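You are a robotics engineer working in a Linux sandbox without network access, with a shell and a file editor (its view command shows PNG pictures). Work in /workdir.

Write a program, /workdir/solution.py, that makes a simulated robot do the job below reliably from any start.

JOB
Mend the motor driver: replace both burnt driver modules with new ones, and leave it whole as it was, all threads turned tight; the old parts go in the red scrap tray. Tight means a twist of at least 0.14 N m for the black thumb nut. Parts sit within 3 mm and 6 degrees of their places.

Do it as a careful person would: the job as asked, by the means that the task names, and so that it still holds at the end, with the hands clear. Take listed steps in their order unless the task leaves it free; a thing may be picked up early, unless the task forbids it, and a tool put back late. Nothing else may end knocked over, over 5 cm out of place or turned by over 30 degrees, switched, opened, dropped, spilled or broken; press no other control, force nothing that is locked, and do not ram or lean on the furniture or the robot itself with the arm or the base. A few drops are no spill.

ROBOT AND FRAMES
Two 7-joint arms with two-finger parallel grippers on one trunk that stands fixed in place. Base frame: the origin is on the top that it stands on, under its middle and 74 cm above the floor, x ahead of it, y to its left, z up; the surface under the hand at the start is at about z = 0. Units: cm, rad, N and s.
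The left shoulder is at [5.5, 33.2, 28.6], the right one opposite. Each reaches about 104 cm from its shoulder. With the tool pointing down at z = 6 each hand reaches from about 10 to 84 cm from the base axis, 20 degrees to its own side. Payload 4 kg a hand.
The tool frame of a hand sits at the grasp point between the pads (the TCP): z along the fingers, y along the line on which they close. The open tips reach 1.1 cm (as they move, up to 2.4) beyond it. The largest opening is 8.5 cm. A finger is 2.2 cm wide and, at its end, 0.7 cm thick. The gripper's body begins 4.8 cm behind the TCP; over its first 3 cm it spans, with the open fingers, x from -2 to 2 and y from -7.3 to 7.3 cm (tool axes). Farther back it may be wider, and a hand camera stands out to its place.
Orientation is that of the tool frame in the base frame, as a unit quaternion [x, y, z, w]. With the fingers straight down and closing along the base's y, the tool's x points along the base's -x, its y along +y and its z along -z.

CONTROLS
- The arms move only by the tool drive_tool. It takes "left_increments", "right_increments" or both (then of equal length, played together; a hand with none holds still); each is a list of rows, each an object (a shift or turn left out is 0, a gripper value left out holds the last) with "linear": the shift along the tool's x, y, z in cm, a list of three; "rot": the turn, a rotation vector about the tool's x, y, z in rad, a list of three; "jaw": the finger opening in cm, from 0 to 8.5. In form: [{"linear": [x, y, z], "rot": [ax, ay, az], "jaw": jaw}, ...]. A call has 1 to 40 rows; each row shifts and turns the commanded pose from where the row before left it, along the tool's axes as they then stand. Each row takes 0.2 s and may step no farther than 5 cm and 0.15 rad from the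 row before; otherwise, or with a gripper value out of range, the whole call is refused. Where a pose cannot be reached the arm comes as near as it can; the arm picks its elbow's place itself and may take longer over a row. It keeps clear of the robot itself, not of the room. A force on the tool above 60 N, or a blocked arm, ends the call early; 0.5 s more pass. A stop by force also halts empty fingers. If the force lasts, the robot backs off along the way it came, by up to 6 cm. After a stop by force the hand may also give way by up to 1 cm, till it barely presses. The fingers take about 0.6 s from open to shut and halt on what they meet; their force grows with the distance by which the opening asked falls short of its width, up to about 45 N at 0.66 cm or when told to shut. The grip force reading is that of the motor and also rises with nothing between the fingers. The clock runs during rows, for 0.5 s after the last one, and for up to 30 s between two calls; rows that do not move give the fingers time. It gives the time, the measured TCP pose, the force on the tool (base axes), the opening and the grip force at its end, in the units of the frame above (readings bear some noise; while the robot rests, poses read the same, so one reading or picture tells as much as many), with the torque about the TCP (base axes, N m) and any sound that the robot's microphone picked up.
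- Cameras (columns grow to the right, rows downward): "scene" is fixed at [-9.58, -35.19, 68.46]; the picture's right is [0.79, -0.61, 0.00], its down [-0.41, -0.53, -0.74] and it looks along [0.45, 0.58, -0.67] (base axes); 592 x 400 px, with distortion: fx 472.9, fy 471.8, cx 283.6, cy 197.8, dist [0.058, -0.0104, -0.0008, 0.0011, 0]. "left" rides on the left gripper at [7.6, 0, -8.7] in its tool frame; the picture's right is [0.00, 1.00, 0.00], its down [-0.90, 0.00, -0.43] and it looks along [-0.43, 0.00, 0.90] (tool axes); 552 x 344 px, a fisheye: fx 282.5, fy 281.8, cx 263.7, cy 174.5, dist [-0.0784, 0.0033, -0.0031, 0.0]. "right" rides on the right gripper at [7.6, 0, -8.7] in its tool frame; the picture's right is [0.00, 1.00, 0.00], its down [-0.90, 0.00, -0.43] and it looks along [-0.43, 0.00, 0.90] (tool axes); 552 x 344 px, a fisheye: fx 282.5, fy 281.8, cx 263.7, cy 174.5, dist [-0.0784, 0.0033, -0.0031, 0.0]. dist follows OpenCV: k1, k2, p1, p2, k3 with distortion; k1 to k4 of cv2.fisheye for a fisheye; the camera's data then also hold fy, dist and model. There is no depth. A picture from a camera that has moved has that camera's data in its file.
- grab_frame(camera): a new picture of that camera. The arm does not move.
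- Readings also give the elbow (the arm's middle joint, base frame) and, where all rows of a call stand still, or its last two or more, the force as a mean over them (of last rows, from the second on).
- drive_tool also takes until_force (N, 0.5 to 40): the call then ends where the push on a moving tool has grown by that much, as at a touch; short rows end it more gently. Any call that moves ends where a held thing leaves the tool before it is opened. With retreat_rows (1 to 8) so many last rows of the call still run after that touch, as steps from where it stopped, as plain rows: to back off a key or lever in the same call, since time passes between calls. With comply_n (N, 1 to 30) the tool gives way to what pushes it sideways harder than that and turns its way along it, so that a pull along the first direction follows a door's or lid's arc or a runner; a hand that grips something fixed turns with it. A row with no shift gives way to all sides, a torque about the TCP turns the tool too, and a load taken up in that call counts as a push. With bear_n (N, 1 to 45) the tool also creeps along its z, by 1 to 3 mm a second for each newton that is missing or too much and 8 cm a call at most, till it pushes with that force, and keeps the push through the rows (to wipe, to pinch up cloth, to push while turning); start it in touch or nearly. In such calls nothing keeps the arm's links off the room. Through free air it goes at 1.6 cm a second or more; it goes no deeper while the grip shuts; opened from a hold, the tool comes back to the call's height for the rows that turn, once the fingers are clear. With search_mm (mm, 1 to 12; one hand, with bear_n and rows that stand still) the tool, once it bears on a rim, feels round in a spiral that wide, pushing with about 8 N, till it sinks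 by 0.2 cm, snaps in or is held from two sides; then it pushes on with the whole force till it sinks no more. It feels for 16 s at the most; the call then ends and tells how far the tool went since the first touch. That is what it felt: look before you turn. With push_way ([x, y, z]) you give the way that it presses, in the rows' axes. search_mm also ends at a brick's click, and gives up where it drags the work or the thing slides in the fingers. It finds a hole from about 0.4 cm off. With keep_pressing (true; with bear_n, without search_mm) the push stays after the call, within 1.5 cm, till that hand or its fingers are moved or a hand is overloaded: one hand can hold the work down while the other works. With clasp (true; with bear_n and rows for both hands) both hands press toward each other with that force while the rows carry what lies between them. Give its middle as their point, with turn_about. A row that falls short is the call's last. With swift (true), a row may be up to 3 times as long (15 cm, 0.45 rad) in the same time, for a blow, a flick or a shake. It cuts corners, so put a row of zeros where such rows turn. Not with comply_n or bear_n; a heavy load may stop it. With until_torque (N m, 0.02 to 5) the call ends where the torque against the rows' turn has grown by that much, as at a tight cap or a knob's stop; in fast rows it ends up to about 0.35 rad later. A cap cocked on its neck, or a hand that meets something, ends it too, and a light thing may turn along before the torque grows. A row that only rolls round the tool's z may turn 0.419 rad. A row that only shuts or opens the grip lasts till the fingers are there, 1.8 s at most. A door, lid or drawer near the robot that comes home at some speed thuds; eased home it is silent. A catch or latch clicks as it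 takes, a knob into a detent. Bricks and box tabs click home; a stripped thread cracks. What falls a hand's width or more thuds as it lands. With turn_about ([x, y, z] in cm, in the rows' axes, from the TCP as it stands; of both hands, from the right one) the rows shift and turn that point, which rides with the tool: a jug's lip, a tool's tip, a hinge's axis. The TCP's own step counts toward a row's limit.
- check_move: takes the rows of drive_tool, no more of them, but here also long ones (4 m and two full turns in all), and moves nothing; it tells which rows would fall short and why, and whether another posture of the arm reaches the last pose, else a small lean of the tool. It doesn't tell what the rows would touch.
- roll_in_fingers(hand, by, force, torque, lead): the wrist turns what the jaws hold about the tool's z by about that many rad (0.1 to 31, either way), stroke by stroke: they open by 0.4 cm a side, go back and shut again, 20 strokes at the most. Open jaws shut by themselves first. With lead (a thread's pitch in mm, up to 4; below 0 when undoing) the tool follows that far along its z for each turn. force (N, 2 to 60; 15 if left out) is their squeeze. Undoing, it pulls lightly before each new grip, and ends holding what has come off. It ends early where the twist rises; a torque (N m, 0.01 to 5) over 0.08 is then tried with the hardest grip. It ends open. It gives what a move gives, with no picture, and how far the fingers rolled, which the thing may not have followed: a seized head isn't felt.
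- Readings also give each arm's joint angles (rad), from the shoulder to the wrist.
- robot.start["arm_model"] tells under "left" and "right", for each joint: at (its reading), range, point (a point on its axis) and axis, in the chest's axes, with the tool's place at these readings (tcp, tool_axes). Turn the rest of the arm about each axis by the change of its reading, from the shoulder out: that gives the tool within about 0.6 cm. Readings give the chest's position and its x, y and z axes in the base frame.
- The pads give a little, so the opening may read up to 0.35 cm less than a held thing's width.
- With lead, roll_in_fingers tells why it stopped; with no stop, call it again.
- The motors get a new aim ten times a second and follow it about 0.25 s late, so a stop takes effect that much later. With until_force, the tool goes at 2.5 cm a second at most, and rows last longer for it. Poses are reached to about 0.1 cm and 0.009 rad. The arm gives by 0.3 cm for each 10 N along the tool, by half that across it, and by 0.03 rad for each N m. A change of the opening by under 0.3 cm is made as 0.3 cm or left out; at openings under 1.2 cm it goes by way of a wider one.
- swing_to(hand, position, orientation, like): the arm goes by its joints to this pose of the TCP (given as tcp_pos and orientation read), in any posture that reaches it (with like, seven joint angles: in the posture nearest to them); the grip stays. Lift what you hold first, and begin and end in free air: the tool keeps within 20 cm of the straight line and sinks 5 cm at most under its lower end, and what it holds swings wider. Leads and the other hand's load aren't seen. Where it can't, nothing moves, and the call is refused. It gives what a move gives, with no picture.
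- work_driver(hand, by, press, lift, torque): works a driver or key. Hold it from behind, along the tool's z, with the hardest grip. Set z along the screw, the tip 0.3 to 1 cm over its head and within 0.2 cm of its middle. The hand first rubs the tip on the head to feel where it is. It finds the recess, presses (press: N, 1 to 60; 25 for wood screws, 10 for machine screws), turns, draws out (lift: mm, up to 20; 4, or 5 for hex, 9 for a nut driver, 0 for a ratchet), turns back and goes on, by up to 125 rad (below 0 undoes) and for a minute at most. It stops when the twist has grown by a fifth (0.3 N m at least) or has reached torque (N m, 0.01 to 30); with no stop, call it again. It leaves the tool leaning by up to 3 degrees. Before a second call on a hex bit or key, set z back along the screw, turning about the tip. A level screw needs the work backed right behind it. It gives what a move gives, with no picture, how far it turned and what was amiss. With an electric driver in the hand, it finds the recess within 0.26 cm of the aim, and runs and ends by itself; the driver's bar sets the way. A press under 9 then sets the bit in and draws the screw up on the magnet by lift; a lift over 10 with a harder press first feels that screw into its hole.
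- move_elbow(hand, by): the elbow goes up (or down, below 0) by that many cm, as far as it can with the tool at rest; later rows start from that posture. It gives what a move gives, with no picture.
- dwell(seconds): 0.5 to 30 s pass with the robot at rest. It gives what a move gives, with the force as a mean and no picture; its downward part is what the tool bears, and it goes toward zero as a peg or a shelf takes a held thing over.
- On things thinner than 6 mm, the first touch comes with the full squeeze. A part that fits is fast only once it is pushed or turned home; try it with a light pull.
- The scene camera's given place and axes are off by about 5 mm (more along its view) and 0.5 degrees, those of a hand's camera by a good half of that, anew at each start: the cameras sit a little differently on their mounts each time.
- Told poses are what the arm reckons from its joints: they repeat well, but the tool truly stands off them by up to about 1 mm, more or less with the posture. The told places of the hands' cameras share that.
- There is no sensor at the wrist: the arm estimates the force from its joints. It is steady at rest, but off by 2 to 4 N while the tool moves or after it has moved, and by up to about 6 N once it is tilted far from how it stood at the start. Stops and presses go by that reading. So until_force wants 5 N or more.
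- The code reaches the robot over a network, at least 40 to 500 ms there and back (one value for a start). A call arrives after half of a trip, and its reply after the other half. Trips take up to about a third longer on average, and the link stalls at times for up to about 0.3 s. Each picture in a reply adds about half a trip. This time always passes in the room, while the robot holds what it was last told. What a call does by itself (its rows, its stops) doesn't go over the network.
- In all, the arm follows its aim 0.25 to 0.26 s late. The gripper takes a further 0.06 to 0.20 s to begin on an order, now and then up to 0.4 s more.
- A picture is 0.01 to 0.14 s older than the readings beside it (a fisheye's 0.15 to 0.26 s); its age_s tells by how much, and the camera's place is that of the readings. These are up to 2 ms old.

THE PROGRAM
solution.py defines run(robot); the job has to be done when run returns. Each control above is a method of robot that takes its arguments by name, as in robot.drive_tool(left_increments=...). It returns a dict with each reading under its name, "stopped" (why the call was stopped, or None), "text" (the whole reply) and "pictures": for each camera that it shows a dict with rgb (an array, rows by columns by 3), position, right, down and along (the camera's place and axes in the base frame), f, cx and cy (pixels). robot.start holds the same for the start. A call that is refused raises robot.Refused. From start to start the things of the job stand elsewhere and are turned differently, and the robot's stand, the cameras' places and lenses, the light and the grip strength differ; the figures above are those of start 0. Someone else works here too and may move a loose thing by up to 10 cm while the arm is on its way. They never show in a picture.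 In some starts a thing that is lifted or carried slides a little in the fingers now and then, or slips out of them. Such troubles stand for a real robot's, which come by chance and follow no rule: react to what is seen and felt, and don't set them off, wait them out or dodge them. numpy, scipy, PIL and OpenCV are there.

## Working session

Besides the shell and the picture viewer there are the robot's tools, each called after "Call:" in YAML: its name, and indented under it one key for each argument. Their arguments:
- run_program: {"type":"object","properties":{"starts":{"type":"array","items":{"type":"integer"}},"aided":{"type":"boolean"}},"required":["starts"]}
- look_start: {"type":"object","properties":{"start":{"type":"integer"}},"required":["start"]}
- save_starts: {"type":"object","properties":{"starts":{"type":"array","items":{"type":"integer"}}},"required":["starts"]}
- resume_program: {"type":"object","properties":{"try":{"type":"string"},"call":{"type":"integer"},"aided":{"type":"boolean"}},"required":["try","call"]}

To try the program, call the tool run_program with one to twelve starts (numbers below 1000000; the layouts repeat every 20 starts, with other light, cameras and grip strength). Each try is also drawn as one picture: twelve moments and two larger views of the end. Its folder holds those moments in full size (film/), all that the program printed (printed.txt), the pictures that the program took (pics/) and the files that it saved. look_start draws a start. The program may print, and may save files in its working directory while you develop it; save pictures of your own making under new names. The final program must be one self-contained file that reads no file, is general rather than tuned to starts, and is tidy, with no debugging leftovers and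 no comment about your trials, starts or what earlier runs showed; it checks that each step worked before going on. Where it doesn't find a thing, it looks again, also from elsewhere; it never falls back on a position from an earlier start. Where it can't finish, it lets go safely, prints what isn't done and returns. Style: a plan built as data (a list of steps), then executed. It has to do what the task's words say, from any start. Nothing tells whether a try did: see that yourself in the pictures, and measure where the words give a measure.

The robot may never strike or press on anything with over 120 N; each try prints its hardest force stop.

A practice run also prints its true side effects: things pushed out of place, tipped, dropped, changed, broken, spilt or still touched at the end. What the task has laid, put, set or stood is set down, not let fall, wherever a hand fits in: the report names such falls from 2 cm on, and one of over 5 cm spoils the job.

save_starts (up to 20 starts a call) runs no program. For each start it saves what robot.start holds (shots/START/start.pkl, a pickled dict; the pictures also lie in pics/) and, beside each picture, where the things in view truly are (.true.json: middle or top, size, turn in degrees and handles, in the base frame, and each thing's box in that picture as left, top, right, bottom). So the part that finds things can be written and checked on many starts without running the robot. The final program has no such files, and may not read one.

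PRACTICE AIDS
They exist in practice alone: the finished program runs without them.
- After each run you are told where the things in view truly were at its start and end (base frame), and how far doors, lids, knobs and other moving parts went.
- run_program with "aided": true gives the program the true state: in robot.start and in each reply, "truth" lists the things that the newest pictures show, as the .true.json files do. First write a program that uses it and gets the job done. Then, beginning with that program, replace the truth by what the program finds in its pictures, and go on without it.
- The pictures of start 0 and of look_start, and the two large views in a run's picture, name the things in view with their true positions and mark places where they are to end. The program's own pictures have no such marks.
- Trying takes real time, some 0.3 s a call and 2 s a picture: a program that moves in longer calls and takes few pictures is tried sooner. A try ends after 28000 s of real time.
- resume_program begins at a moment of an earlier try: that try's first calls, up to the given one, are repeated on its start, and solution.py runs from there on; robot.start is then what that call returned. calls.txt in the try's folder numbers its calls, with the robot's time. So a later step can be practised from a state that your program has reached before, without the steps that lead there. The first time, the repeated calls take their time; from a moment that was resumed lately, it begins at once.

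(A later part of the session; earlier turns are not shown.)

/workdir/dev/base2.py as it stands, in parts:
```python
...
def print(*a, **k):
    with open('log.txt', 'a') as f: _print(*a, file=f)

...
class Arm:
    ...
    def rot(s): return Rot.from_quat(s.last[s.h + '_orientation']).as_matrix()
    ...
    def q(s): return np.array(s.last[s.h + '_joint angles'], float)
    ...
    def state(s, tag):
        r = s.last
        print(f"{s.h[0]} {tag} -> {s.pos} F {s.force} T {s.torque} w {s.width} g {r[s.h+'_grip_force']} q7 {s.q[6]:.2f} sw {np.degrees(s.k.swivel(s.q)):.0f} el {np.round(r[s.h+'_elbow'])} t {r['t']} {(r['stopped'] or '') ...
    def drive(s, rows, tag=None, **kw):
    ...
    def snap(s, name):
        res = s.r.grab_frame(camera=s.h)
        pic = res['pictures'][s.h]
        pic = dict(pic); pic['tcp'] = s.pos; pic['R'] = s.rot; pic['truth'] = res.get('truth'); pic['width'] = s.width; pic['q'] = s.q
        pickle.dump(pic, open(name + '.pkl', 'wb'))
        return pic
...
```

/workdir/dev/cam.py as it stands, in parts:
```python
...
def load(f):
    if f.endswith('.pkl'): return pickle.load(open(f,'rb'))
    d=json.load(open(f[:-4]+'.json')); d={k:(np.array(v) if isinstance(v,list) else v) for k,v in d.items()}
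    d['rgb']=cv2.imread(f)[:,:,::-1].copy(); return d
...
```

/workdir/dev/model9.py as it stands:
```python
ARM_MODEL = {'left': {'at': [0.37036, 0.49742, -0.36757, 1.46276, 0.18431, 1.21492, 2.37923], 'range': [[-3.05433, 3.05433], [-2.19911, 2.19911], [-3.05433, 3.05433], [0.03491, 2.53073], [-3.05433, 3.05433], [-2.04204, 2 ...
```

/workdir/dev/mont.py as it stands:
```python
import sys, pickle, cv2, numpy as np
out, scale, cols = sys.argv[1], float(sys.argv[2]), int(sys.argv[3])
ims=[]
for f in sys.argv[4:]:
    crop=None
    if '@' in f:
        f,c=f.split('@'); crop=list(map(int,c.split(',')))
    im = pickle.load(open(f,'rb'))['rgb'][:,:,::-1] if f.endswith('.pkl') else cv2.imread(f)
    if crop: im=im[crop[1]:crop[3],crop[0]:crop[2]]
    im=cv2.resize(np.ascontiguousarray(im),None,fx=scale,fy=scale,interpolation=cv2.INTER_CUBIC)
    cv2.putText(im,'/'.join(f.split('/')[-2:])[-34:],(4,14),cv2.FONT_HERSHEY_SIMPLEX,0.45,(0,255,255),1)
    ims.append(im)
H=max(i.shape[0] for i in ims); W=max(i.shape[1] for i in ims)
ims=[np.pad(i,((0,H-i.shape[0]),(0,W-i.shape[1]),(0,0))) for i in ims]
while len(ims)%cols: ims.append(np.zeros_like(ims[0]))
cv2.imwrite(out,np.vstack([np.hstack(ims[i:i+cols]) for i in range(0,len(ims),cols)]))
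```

```bash
cd /workdir; cat runs/023_start9/log.txt; cat runs/023_start9/printed.txt | head
```

```text
l start -> [28.46  9.78 10.03] F [-0.2  1.8  1.9] T [-0.31 -0.02  0.21] w 2.67 g 0.1 q7 -1.11 sw -25 el [ 8. 12. 65.] t 626.1  {'taken': ''}
l roll {'by': 12, 'force': 30, 'lead': 0.8, 'torque': 0.22} -> [28.48  9.81  9.95] F [-1.   2.   2.4] T [-0.37 -0.14  0.02] w 2.88 g 0.0 q7 1.66 sw 10 el [21. 26. 67.] t 659.2 the twist at the wrist rose to the torque asked for {'fingers rolled': 7.679, 'strokes': 4}
7, -0.14, 0.02]
left_grip_width: 2.88
left_grip_force: 0.0
left_joint angles: [0.485, 0.419, -0.405, 2.194, 0.304, 0.578, 1.66]
left_elbow: [21.19, 25.61, 67.1]
right_tcp_pos: [31.48, -43.02, 17.96]
right_orientation: [-0.707, 0.707, -0.002, 0.001]
right_ft_force: [-1.7, 1.0, 0.6]
right_mean force: [-1.78, 0.97, 0.55]
right_ft_torque: [-0.13, -0.24, -0.01]
right_grip_width: 0.0
right_grip_force: 37.6
right_joint angles: [0.23, 0.106, 0.672, 2.238, -0.093, 0.819, -1.07]
right_elbow: [10.91, -32.53, 70.41]
chest position: [0.0, 0.0, 28.6]
chest axes: [[1.0, 0.0, 0.0], [0.0, 1.0, 0.0], [0.0, 0.0, 1.0]]
fingers rolled: 7.679
strokes: 4
stopped: the twist at the wrist rose to the torque asked for
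   TRUE black thumb nut [28.5, 9.8, 8.2] -159.0 0
   TRUE driver chassis [28.5, 2.0, 4.6] -89.0 0
l jaw 2.7 -> [28.48  9.81  9.95] F [-1.1  1.9  2.4] T [-0.35 -0.15  0.02] w 2.88 g 0.0 q7 1.66 sw 10 el [21. 26. 67.] t 660.1  
l travel n=4 dev 0.9 err [ 0.01 -0.05 -0.04] dq 0.04 -> [28.49  9.76  9.91] F [0.4 0.8 1.5] T [0.03 0.01 0.05] w 2.76 g 0.0 q7 -0.83 sw -43 el [ 4.  5. 60.] t 670.8  
l jaw 0 -> [28.46  9.78  9.97] F [-0.7  2.1  4.3] T [-0.13  0.13  0.17] w 1.96 g 46.7 q7 -0.83 sw -43 el [ 4.  5. 60.] t 672.0  
l tw0 -> [28.47  9.78  9.97] F [-0.3  0.2  4. ] T [0.17 0.09 0.22] w 1.96 g 46.5 q7 -0.82 sw -42 el [ 4.  5. 60.] t 673.1  
     Tz [0.17 0.09 0.22]
l tw1 -> [28.47  9.78  9.97] F [0.2 0.2 1.3] T [-0.25 -0.05  0.16] w 1.96 g 46.4 q7 -0.80 sw -42 el [ 4.  5. 60.] t 674.3  
     Tz [-0.25 -0.05  0.16]
l tw2 -> [28.47  9.79  9.97] F [ 0.1 -0.3  2.1] T [ 0.06 -0.05  0.14] w 1.92 g 47.0 q7 -0.78 sw -42 el [ 4.  6. 60.] t 675.5  
     Tz [ 0.06 -0.05  0.14]
l tw3 -> [28.48  9.79  9.97] F [-0.1  0.8  1.2] T [-0.37 -0.23  0.29] w 1.92 g 46.4 q7 -0.77 sw -41 el [ 4.  6. 60.] t 676.6  
     Tz [-0.37 -0.23  0.29]
l jaw 2.7 -> [28.48  9.79  9.96] F [-0.3  0.8  1.1] T [-0.18 -0.16  0.08] w 2.67 g 0.1 q7 -0.77 sw -41 el [ 4.  6. 60.] t 677.6  
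   TRUE black thumb nut [28.5, 9.8, 8.2] -166.0 0
   TRUE black thumb nut [35.5, 16.5, 1.9] 136.0 0
   TRUE driver chassis [28.5, 2.0, 4.6] -90.0 0
```

```bash
cd /workdir; python3 -c "
import pickle
for f in ['runs/023_start9/t0.pkl','runs/023_start9/t9.pkl','runs/022_start9/t1_12.pkl']:
    p=pickle.load(open(f,'rb'))
    for t in p['truth']: print(t)
    print()
"; tail -16 runs/023_start9/calls.txt; ls runs/023_start9
```

```text
{'name': 'heat sink', 'centre': [28.5, 2.1, 4.5], 'size': [17.2, 4.4, 1.8], 'yaw': -90.0, 'tilt': 0, 'foot_top_z': [3.6, 5.4]}
{'name': 'fan block', 'centre': [28.6, 2.1, 6.0], 'size': [17.2, 4.4, 1.2], 'yaw': -90.0, 'tilt': 0, 'foot_top_z': [5.4, 6.6]}
{'name': 'yellow fan guard', 'centre': [28.5, 2.1, 7.1], 'size': [17.2, 4.4, 0.9], 'yaw': -90.0, 'tilt': 0, 'foot_top_z': [6.6, 7.5]}
{'name': 'red driver module', 'centre': [14.6, -22.2, 0.8], 'size': [2.1, 2.8, 1.7], 'yaw': -39.0, 'tilt': 0, 'foot_top_z': [0.0, 1.7]}
{'name': 'black thumb nut', 'centre': [28.5, 9.8, 8.2], 'size': [1.9, 1.9, 1.4], 'yaw': -159.0, 'tilt': 0, 'foot_top_z': [7.5, 8.9]}
{'name': 'burnt driver module', 'centre': [32.1, -16.5, 2.2], 'size': [2.1, 2.8, 1.7], 'yaw': 180.0, 'tilt': 0, 'foot_top_z': [1.4, 3.1]}
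{'name': 'red scrap tray', 'top': [32.0, -16.5, 1.4], 'size': [10.4, 8.4], 'yaw': -90.0}
{'name': 'repair fixture board', 'centre': [28.5, 4.0, 1.0], 'size': [56.0, 24.0, 2.0], 'yaw': -90.0, 'tilt': 0, 'foot_top_z': [0.0, 2.0]}
{'name': 'driver chassis', 'centre': [28.5, 2.0, 4.6], 'size': [18.0, 9.6, 7.3], 'yaw': -89.0, 'tilt': 0, 'foot_top_z': [1.0, 8.3]}
{'name': 'yellow cloth', 'centre': [27.7, -40.8, 2.3], 'corners': [[21.9, -46.1, 2.7], [26.9, -49.6, 3.0], [36.7, -38.6, 0.9], [24.7, -31.2, 1.0]], 'top_z': 6.6, 'own_corners': [[37.1, -39.8, 0.1], [33.1, -46.1, 0.1], [22.2, -44.9, 0.1], [24.7, -31.2, 1.0]], 'lies_open': 0.22}
{'name': 'red scrap tray', 'centre': [32.0, -16.5, 2.1], 'size': [11.0, 9.0, 2.2], 'yaw': -90.0, 'tilt': 0, 'foot_top_z': [1.0, 3.2]}
{'name': 'driver leaflet', 'centre': [54.7, -1.8, 13.3], 'size': [42.0, 19.3, 26.5], 'yaw': -89.0, 'tilt': 0, 'foot_top_z': [0.0, 26.5]}
{'name': 'servo box', 'centre': [18.5, -66.0, 1.7], 'size': [5.0, 7.5, 3.4], 'yaw': -87.0, 'tilt': 0, 'foot_top_z': [0.0, 3.4]}
{'name': 'logger box', 'centre': [2.5, -66.0, 2.0], 'size': [5.5, 12.0, 4.0], 'yaw': -87.0, 'tilt': 0, 'foot_top_z': [0.0, 4.0]}
{'name': 'carton leaflet', 'centre': [49.4, -80.0, 13.3], 'size': [42.0, 19.3, 26.5], 'yaw': -90.0, 'tilt': 0, 'foot_top_z': [0.0, 26.5]}

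{'name': 'heat sink', 'centre': [28.6, 2.1, 4.5], 'size': [17.2, 4.4, 1.8], 'yaw': -90.0, 'tilt': 0, 'foot_top_z': [3.6, 5.4]}
{'name': 'fan block', 'centre': [28.6, 2.1, 6.0], 'size': [17.2, 4.4, 1.2], 'yaw': -90.0, 'tilt': 0, 'foot_top_z': [5.4, 6.6]}
{'name': 'yellow fan guard', 'centre': [28.6, 2.1, 7.1], 'size': [17.2, 4.4, 0.9], 'yaw': -90.0, 'tilt': 0, 'foot_top_z': [6.6, 7.5]}
{'name': 'red driver module', 'centre': [14.6, -22.2, 0.8], 'size': [2.1, 2.8, 1.7], 'yaw': -39.0, 'tilt': 0, 'foot_top_z': [0.0, 1.7]}
{'name': 'black thumb nut', 'centre': [28.5, 9.8, 8.2], 'size': [1.9, 1.9, 1.4], 'yaw': -166.0, 'tilt': 0, 'foot_top_z': [7.5, 8.9]}
{'name': 'black thumb nut', 'centre': [35.5, 16.5, 1.9], 'size': [1.9, 1.9, 1.4], 'yaw': 136.0, 'tilt': 0, 'foot_top_z': [1.2, 2.6]}
{'name': 'burnt driver module', 'centre': [32.1, -16.5, 2.2], 'size': [2.1, 2.8, 1.7], 'yaw': 180.0, 'tilt': 0, 'foot_top_z': [1.4, 3.1]}
{'name': 'red scrap tray', 'top': [32.0, -16.5, 1.4], 'size': [10.4, 8.4], 'yaw': -90.0}
{'name': 'repair fixture board', 'centre': [28.5, 4.0, 1.0], 'size': [56.0, 24.0, 2.0], 'yaw': -90.0, 'tilt': 0, 'foot_top_z': [0.0, 2.0]}
{'name': 'driver chassis', 'centre': [28.5, 2.0, 4.6], 'size': [18.0, 9.6, 7.3], 'yaw': -90.0, 'tilt': 0, 'foot_top_z': [1.0, 8.3]}
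{'name': 'yellow cloth', 'centre': [27.7, -40.8, 2.3], 'corners': [[21.9, -46.1, 2.7], [26.9, -49.6, 3.0], [36.7, -38.6, 0.9], [24.7, -31.2, 1.0]], 'top_z': 6.6, 'own_corners': [[37.1, -39.8, 0.1], [33.1, -46.1, 0.1], [22.2, -44.9, 0.1], [24.7, -31.2, 1.0]], 'lies_open': 0.22}
{'name': 'red scrap tray', 'centre': [32.0, -16.5, 2.1], 'size': [11.0, 9.0, 2.2], 'yaw': -90.0, 'tilt': 0, 'foot_top_z': [1.0, 3.2]}
{'name': 'driver leaflet', 'centre': [54.7, -1.8, 13.3], 'size': [42.0, 19.3, 26.5], 'yaw': -89.0, 'tilt': 0, 'foot_top_z': [0.0, 26.5]}
{'name': 'servo box', 'centre': [18.5, -66.0, 1.7], 'size': [5.0, 7.5, 3.4], 'yaw': -87.0, 'tilt': 0, 'foot_top_z': [0.0, 3.4]}
{'name': 'logger box', 'centre': [2.5, -66.0, 2.0], 'size': [5.5, 12.0, 4.0], 'yaw': -87.0, 'tilt': 0, 'foot_top_z': [0.0, 4.0]}
{'name': 'carton leaflet', 'centre': [49.4, -80.0, 13.3], 'size': [42.0, 19.3, 26.5], 'yaw': -90.0, 'tilt': 0, 'foot_top_z': [0.0, 26.5]}

{'name': 'heat sink', 'centre': [28.5, 2.1, 4.5], 'size': [17.2, 4.4, 1.8], 'yaw': -90.0, 'tilt': 0, 'foot_top_z': [3.6, 5.4]}
{'name': 'fan block', 'centre': [28.6, 2.1, 6.0], 'size': [17.2, 4.4, 1.2], 'yaw': -90.0, 'tilt': 0, 'foot_top_z': [5.4, 6.6]}
{'name': 'yellow fan guard', 'centre': [28.5, 2.0, 7.1], 'size': [17.2, 4.4, 0.9], 'yaw': -90.0, 'tilt': 0, 'foot_top_z': [6.6, 7.5]}
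{'name': 'red driver module', 'centre': [28.5, 6.5, 2.8], 'size': [2.1, 2.8, 1.7], 'yaw': -89.0, 'tilt': 0, 'foot_top_z': [2.0, 3.6]}
{'name': 'red driver module', 'centre': [28.5, 3.5, 2.8], 'size': [2.1, 2.8, 1.7], 'yaw': -89.0, 'tilt': 0, 'foot_top_z': [2.0, 3.6]}
{'name': 'red driver module', 'centre': [28.5, 0.5, 2.8], 'size': [2.1, 2.8, 1.7], 'yaw': -89.0, 'tilt': 0, 'foot_top_z': [2.0, 3.6]}
{'name': 'red driver module', 'centre': [14.6, -22.2, 0.8], 'size': [2.1, 2.8, 1.7], 'yaw': -39.0, 'tilt': 0, 'foot_top_z': [0.0, 1.7]}
{'name': 'black thumb nut', 'centre': [28.5, 9.8, 8.3], 'size': [1.9, 1.9, 1.4], 'yaw': -80.0, 'tilt': 0, 'foot_top_z': [7.6, 9.0]}
{'name': 'black thumb nut', 'centre': [35.5, 16.5, 1.9], 'size': [1.9, 1.9, 1.4], 'yaw': 136.0, 'tilt': 0, 'foot_top_z': [1.2, 2.6]}
{'name': 'burnt driver module', 'centre': [32.1, -16.5, 2.2], 'size': [2.1, 2.8, 1.7], 'yaw': 180.0, 'tilt': 0, 'foot_top_z': [1.4, 3.1]}
{'name': 'burnt driver module', 'centre': [28.6, -2.5, 2.8], 'size': [2.1, 2.8, 1.7], 'yaw': -89.0, 'tilt': 0, 'foot_top_z': [2.0, 3.6]}
{'name': 'red scrap tray', 'top': [32.0, -16.5, 1.4], 'size': [10.4, 8.4], 'yaw': -90.0}
{'name': 'repair fixture board', 'centre': [28.5, 4.0, 1.0], 'size': [56.0, 24.0, 2.0], 'yaw': -90.0, 'tilt': 0, 'foot_top_z': [0.0, 2.0]}
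{'name': 'driver chassis', 'centre': [28.5, 2.0, 4.6], 'size': [18.0, 9.6, 7.3], 'yaw': -89.0, 'tilt': 0, 'foot_top_z': [1.0, 8.3]}
{'name': 'yellow cloth', 'centre': [27.7, -40.8, 2.3], 'corners': [[21.9, -46.1, 2.7], [26.9, -49.6, 3.0], [36.7, -38.6, 0.9], [24.7, -31.2, 1.0]], 'top_z': 6.6, 'own_corners': [[37.1, -39.8, 0.1], [33.1, -46.1, 0.1], [22.2, -44.9, 0.1], [24.7, -31.2, 1.0]], 'lies_open': 0.22}
{'name': 'red scrap tray', 'centre': [32.0, -16.5, 2.1], 'size': [11.0, 9.0, 2.2], 'yaw': -90.0, 'tilt': 0, 'foot_top_z': [1.0, 3.2]}

251 625.9 s drive_tool
252 626.1 s grab_frame
253 659.2 s roll_in_fingers
254 659.3 s grab_frame
255 660.1 s drive_tool
256 662.8 s swing_to
257 665.9 s swing_to
258 668.4 s swing_to
259 670.8 s swing_to
260 672.0 s drive_tool
261 673.1 s drive_tool
262 674.3 s drive_tool
263 675.5 s drive_tool
264 676.6 s drive_tool
265 677.6 s drive_tool
266 677.6 s grab_frame
calls.txt
film
film.png
log.txt
pics
printed.txt
solution.py
t0.pkl
t9.pkl
```

```bash
cd /workdir; cat > dev/e16.py <<'EOF'
def run(robot):
    robot.start.setdefault('arm_model', ARM_MODEL)
    l = Arm(robot, 'left')
    l.state('start')
    for i in range(30):
        r = l.drive([{'rot': [0, 0, 0.04]}, {}, {}, {}])
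        t = [x for x in l.snap('x')['truth'] if 'nut' in x['name'] and x['centre'][2] > 6 or 'chassis' in x['name']]
        print(i, 'T', l.torque, 'w', l.width, 'q7', round(l.q[6], 3), 'yaw', round(np.degrees(np.arctan2(-l.rot[1, 0], -l.rot[0, 0])), 1), [(x['centre'], x['yaw']) for x in t], r.get('heard'), r['stopped'])
EOF
cat dev/base2.py dev/model9.py dev/e16.py > solution.py
```

```text
(no output)
```

Call:
resume_program:
  try: "023_start9"
  call: 260
  aided: true

```text
start 9: the program ran to its end; ended at 716 s after 60 calls; force stops 0; side effects: driver guard is still touched; driver nut0 is still touched; picture: runs/024_start9/film.png
truly, at the start (base frame, cm): heat sink middle [28.5, 2.0, 4.5], turned -90.0 degrees; fan block middle [28.5, 2.0, 6.0], turned -90.0 degrees; yellow fan guard middle [28.5, 2.0, 7.1], turned -90.0 degrees; red driver module middle [13.3, -15.0, 0.8], turned -76.0 degrees; red driver module middle [14.6, -22.2, 0.8], turned -39.0 degrees; black thumb nut middle [28.5, 9.8, 8.2], turned -90.0 degrees; black thumb nut middle [28.5, -5.8, 8.2], turned -90.0 degrees; red scrap tray top [32.0, -16.5, 1.4], turned -90.0 degrees; driver leaflet middle [54.7, -1.8, 13.3], turned -89.0 degrees; driver chassis middle [28.5, 2.0, 4.6], turned -90.0 degrees; repair fixture board middle [28.5, 4.0, 1.0], turned -90.0 degrees; red scrap tray middle [32.0, -16.5, 2.1], turned -90.0 degrees; yellow cloth middle [27.7, -40.8, 2.3], its own corners [[37.1, -39.8, 0.1], [33.1, -46.1, 0.1], [22.2, -44.9, 0.1], [24.7, -31.2, 1.0]], 22% lying open
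truly, at the end (base frame, cm): heat sink middle [28.5, 2.1, 4.5], turned -91.0 degrees; fan block middle [28.5, 2.1, 6.0], turned -91.0 degrees; yellow fan guard middle [28.5, 2.1, 7.1], turned -91.0 degrees; red driver module middle [14.6, -22.2, 0.8], turned -39.0 degrees; black thumb nut middle [28.6, 9.8, 8.2], turned 155.0 degrees; black thumb nut middle [35.5, 16.5, 1.9], turned 136.0 degrees; burnt driver module middle [32.1, -16.5, 2.2], turned 180.0 degrees; red scrap tray top [32.0, -16.5, 1.4], turned -90.0 degrees; repair fixture board middle [28.5, 4.0, 1.0], turned -90.0 degrees; driver chassis middle [28.5, 2.0, 4.6], turned -91.0 degrees; yellow cloth middle [27.7, -40.8, 2.3], its own corners [[37.1, -39.8, 0.1], [33.1, -46.1, 0.1], [22.2, -44.9, 0.1], [24.7, -31.2, 1.0]], 22% lying open; red scrap tray middle [32.0, -16.5, 2.1], turned -90.0 degrees; driver leaflet middle [54.7, -1.8, 13.3], turned -89.0 degrees; servo box middle [18.5, -66.0, 1.7], turned -87.0 degrees; logger box middle [2.5, -66.0, 2.0], turned -87.0 degrees; carton leaflet middle [49.4, -80.0, 13.3], turned -90.0 degrees
```

```bash
cd /workdir; cat runs/024_start9/log.txt
```

```text
l start -> [28.46  9.8   9.97] F [-0.7  2.1  4.3] T [-0.13  0.13  0.17] w 1.96 g 46.6 q7 -0.83 sw -43 el [ 4.  5. 60.] t 672.0  
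0 T [-0.12 -0.13  0.06] w 1.96 q7 -0.803 yaw -122.8 [([28.5, 9.8, 8.2], -163.0), ([28.5, 2.0, 4.6], -90.0)] None None
1 T [ 0.1  -0.07  0.25] w 1.92 q7 -0.771 yaw -125.0 [([28.5, 9.8, 8.2], -166.0), ([28.5, 2.0, 4.6], -90.0)] None None
2 T [ 0.   -0.09  0.47] w 1.92 q7 -0.738 yaw -127.3 [([28.5, 9.8, 8.2], -168.0), ([28.5, 2.0, 4.6], -90.0)] None None
3 T [-0.18 -0.09  0.08] w 1.92 q7 -0.705 yaw -129.6 [([28.5, 9.8, 8.2], -171.0), ([28.5, 2.0, 4.6], -90.0)] None None
4 T [-0.33 -0.35  0.31] w 1.92 q7 -0.675 yaw -131.7 [([28.5, 9.8, 8.2], -173.0), ([28.5, 2.0, 4.6], -90.0)] None None
5 T [-0.15 -0.25  0.11] w 1.92 q7 -0.642 yaw -134.0 [([28.5, 9.8, 8.2], -175.0), ([28.5, 2.0, 4.6], -90.0)] None None
6 T [-0.23 -0.23  0.11] w 1.92 q7 -0.613 yaw -136.1 [([28.6, 9.8, 8.2], -178.0), ([28.5, 2.0, 4.6], -91.0)] None None
7 T [-0.13 -0.3   0.25] w 1.92 q7 -0.574 yaw -138.9 [([28.6, 9.8, 8.2], 180.0), ([28.5, 2.0, 4.6], -91.0)] None None
8 T [-0.05 -0.21  0.58] w 1.92 q7 -0.545 yaw -141.0 [([28.6, 9.8, 8.2], 177.0), ([28.5, 2.0, 4.6], -91.0)] None None
9 T [ 0.12 -0.12  0.35] w 1.92 q7 -0.492 yaw -143.4 [([28.6, 9.8, 8.2], 175.0), ([28.5, 2.0, 4.6], -91.0)] None None
10 T [ 0.   -0.02  0.21] w 1.92 q7 -0.468 yaw -145.6 [([28.6, 9.8, 8.2], 173.0), ([28.5, 2.0, 4.6], -91.0)] None None
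11 T [0.05 0.   0.2 ] w 1.92 q7 -0.44 yaw -147.7 [([28.6, 9.8, 8.2], 171.0), ([28.5, 2.0, 4.6], -91.0)] None None
12 T [-0.41 -0.28  0.1 ] w 1.92 q7 -0.41 yaw -149.9 [([28.6, 9.8, 8.2], 169.0), ([28.5, 2.0, 4.6], -91.0)] None None
13 T [-0.02 -0.34  0.25] w 1.92 q7 -0.38 yaw -152.1 [([28.6, 9.8, 8.2], 167.0), ([28.5, 2.0, 4.6], -91.0)] None None
14 T [-0.06 -0.36  0.1 ] w 1.92 q7 -0.347 yaw -154.5 [([28.6, 9.8, 8.2], 165.0), ([28.5, 2.0, 4.6], -91.0)] None None
15 T [ 0.15 -0.2   0.48] w 1.96 q7 -0.321 yaw -156.8 [([28.6, 9.8, 8.2], 163.0), ([28.5, 2.0, 4.6], -91.0)] None None
16 T [ 0.09 -0.32  0.55] w 1.96 q7 -0.291 yaw -159.0 [([28.6, 9.8, 8.2], 160.0), ([28.5, 2.0, 4.6], -91.0)] None None
17 T [-0.41 -0.17  0.23] w 1.92 q7 -0.258 yaw -161.4 [([28.6, 9.8, 8.2], 158.0), ([28.5, 2.0, 4.6], -91.0)] None None
18 T [-0.19 -0.06  0.4 ] w 1.92 q7 -0.227 yaw -163.7 [([28.6, 9.8, 8.2], 156.0), ([28.5, 2.0, 4.6], -91.0)] None None
19 T [ 0.08 -0.17  0.46] w 1.96 q7 -0.201 yaw -165.7 [([28.6, 9.8, 8.2], 155.0), ([28.5, 2.0, 4.6], -91.0)] None None
20 T [-0.09 -0.1   0.4 ] w 1.96 q7 -0.164 yaw -168.3 [([28.6, 9.8, 8.2], 155.0), ([28.5, 2.0, 4.6], -91.0)] None None
21 T [-0.25  0.1   0.45] w 2.0 q7 -0.134 yaw -170.5 [([28.6, 9.8, 8.2], 155.0), ([28.5, 2.0, 4.6], -91.0)] None None
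22 T [-0.15 -0.07  0.12] w 2.0 q7 -0.105 yaw -172.9 [([28.6, 9.8, 8.2], 155.0), ([28.5, 2.0, 4.6], -91.0)] None None
23 T [-0.23 -0.02  0.17] w 2.04 q7 -0.072 yaw -175.2 [([28.6, 9.8, 8.2], 155.0), ([28.5, 2.0, 4.6], -91.0)] None None
24 T [-0.25 -0.26  0.3 ] w 2.04 q7 -0.044 yaw -177.5 [([28.6, 9.8, 8.2], 155.0), ([28.5, 2.0, 4.6], -91.0)] None None
25 T [-0.44 -0.02  0.08] w 2.04 q7 -0.009 yaw 179.9 [([28.6, 9.8, 8.2], 155.0), ([28.5, 2.0, 4.6], -91.0)] None None
26 T [ 0.19 -0.28 -0.1 ] w 2.04 q7 0.023 yaw 177.8 [([28.6, 9.8, 8.2], 155.0), ([28.5, 2.0, 4.6], -91.0)] None None
27 T [-0.02 -0.18  0.1 ] w 2.04 q7 0.054 yaw 175.5 [([28.6, 9.8, 8.2], 155.0), ([28.5, 2.0, 4.6], -91.0)] None None
28 T [-0.13 -0.28  0.09] w 2.04 q7 0.089 yaw 172.9 [([28.6, 9.8, 8.2], 155.0), ([28.5, 2.0, 4.6], -91.0)] None None
29 T [-0.23 -0.11  0.16] w 2.04 q7 0.133 yaw 170.7 [([28.6, 9.8, 8.2], 155.0), ([28.5, 2.0, 4.6], -91.0)] None None
```

```bash
cd /workdir; R=runs/014_start9; python3 dev/mont.py tmp/m.png 1.0 3 $R/cal0.pkl $R/cal1.pkl $R/cal2.pkl $R/cal3.pkl $R/survey.pkl $R/mod0_180.pkl $R/nut0_above.pkl $R/nut0_up.pkl $R/nut1_left.pkl $R/stack_top.pkl $R/stack_up.pkl $R/open_180.pkl
```

```text
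(no output)
```

View /workdir/tmp/m.png

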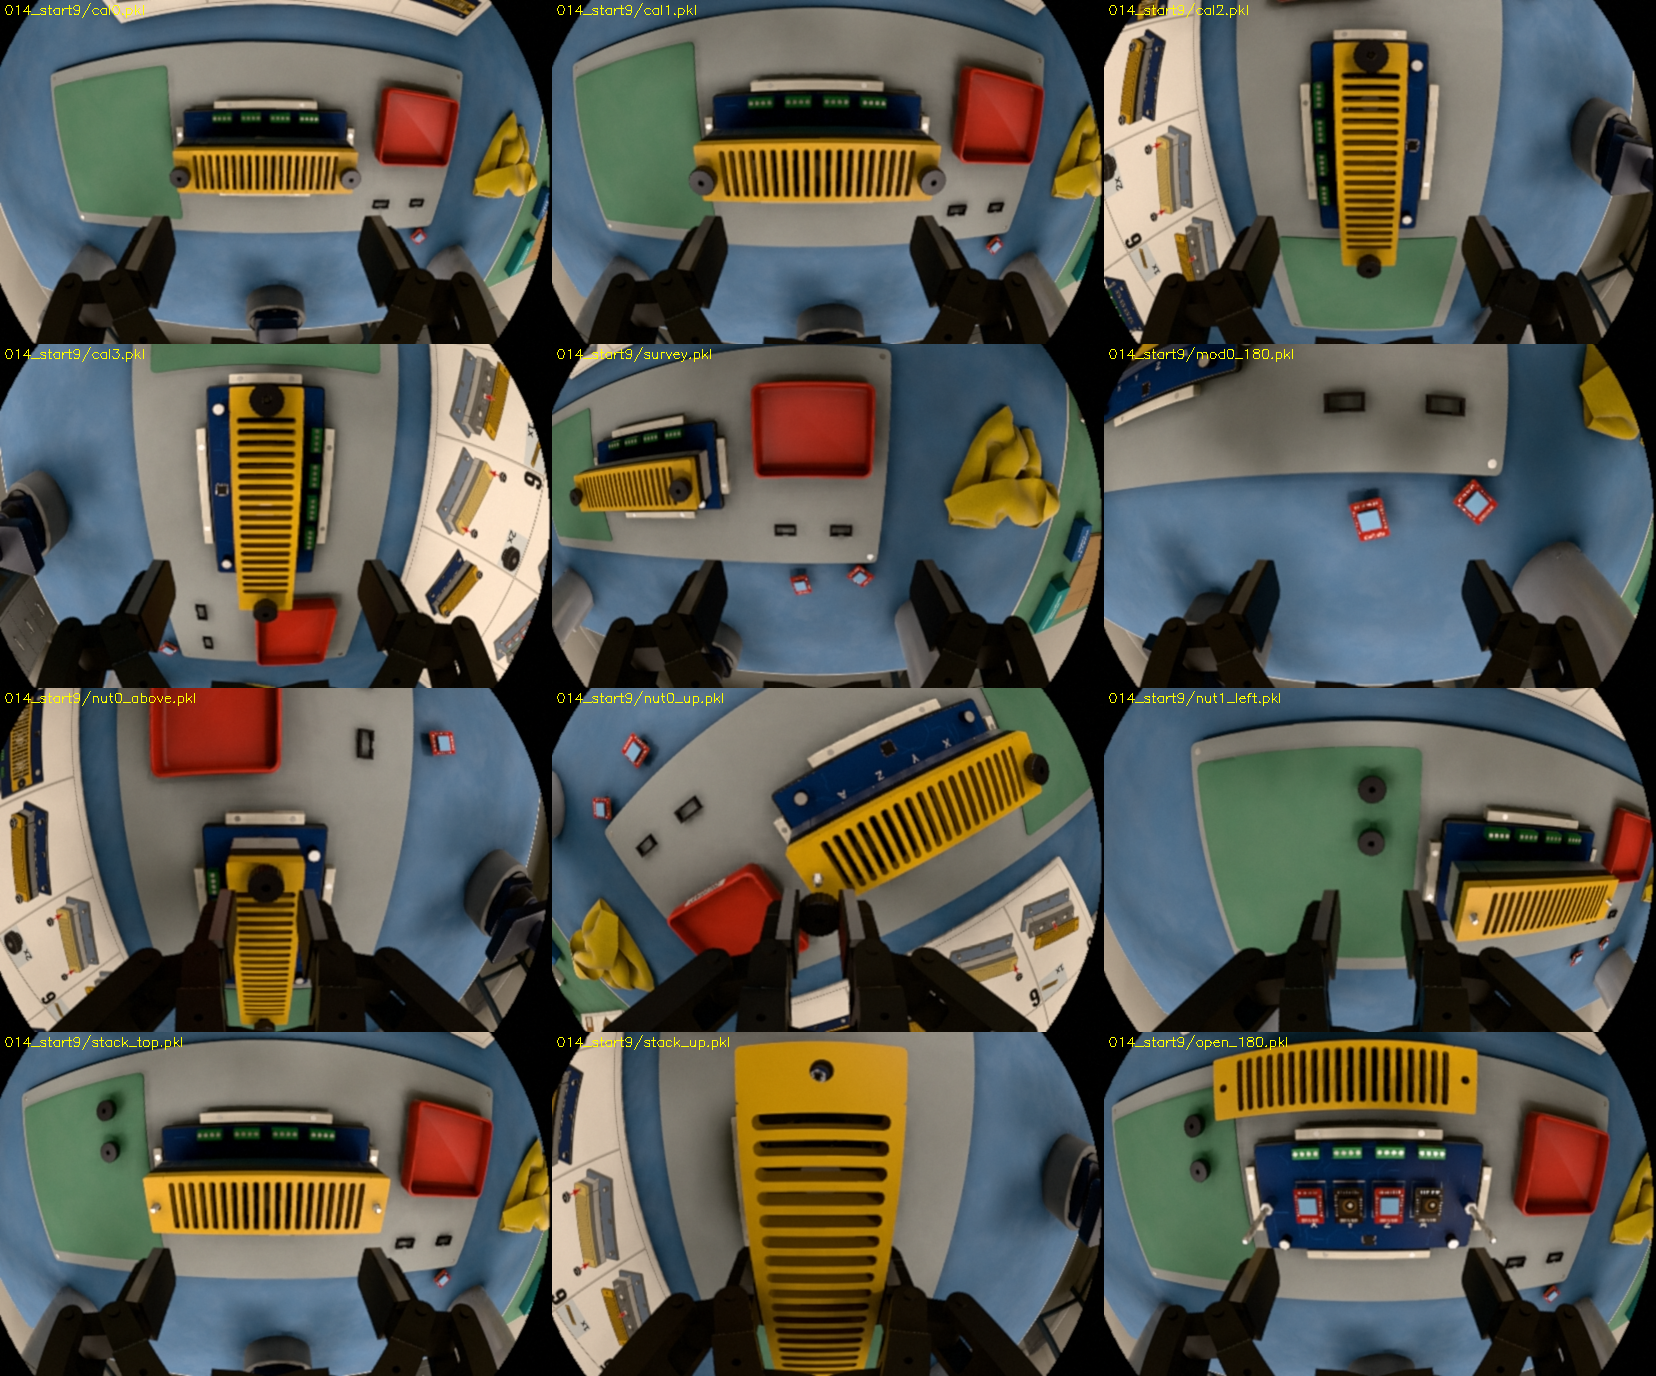

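```bash
cd /workdir; A=""; for s in 0 3 12 17 18; do R=runs/014_start$s; A="$A $R/survey.pkl $R/cal1.pkl $R/open_180.pkl"; done; python3 dev/mont.py tmp/m.png 1.0 3 $A; A=""; for s in $(seq 0 19); do A="$A shots/$s/pics/000_scene.png"; done; python3 dev/mont.py tmp/m2.png 0.7 4 $A
```

```text
(no output)
```

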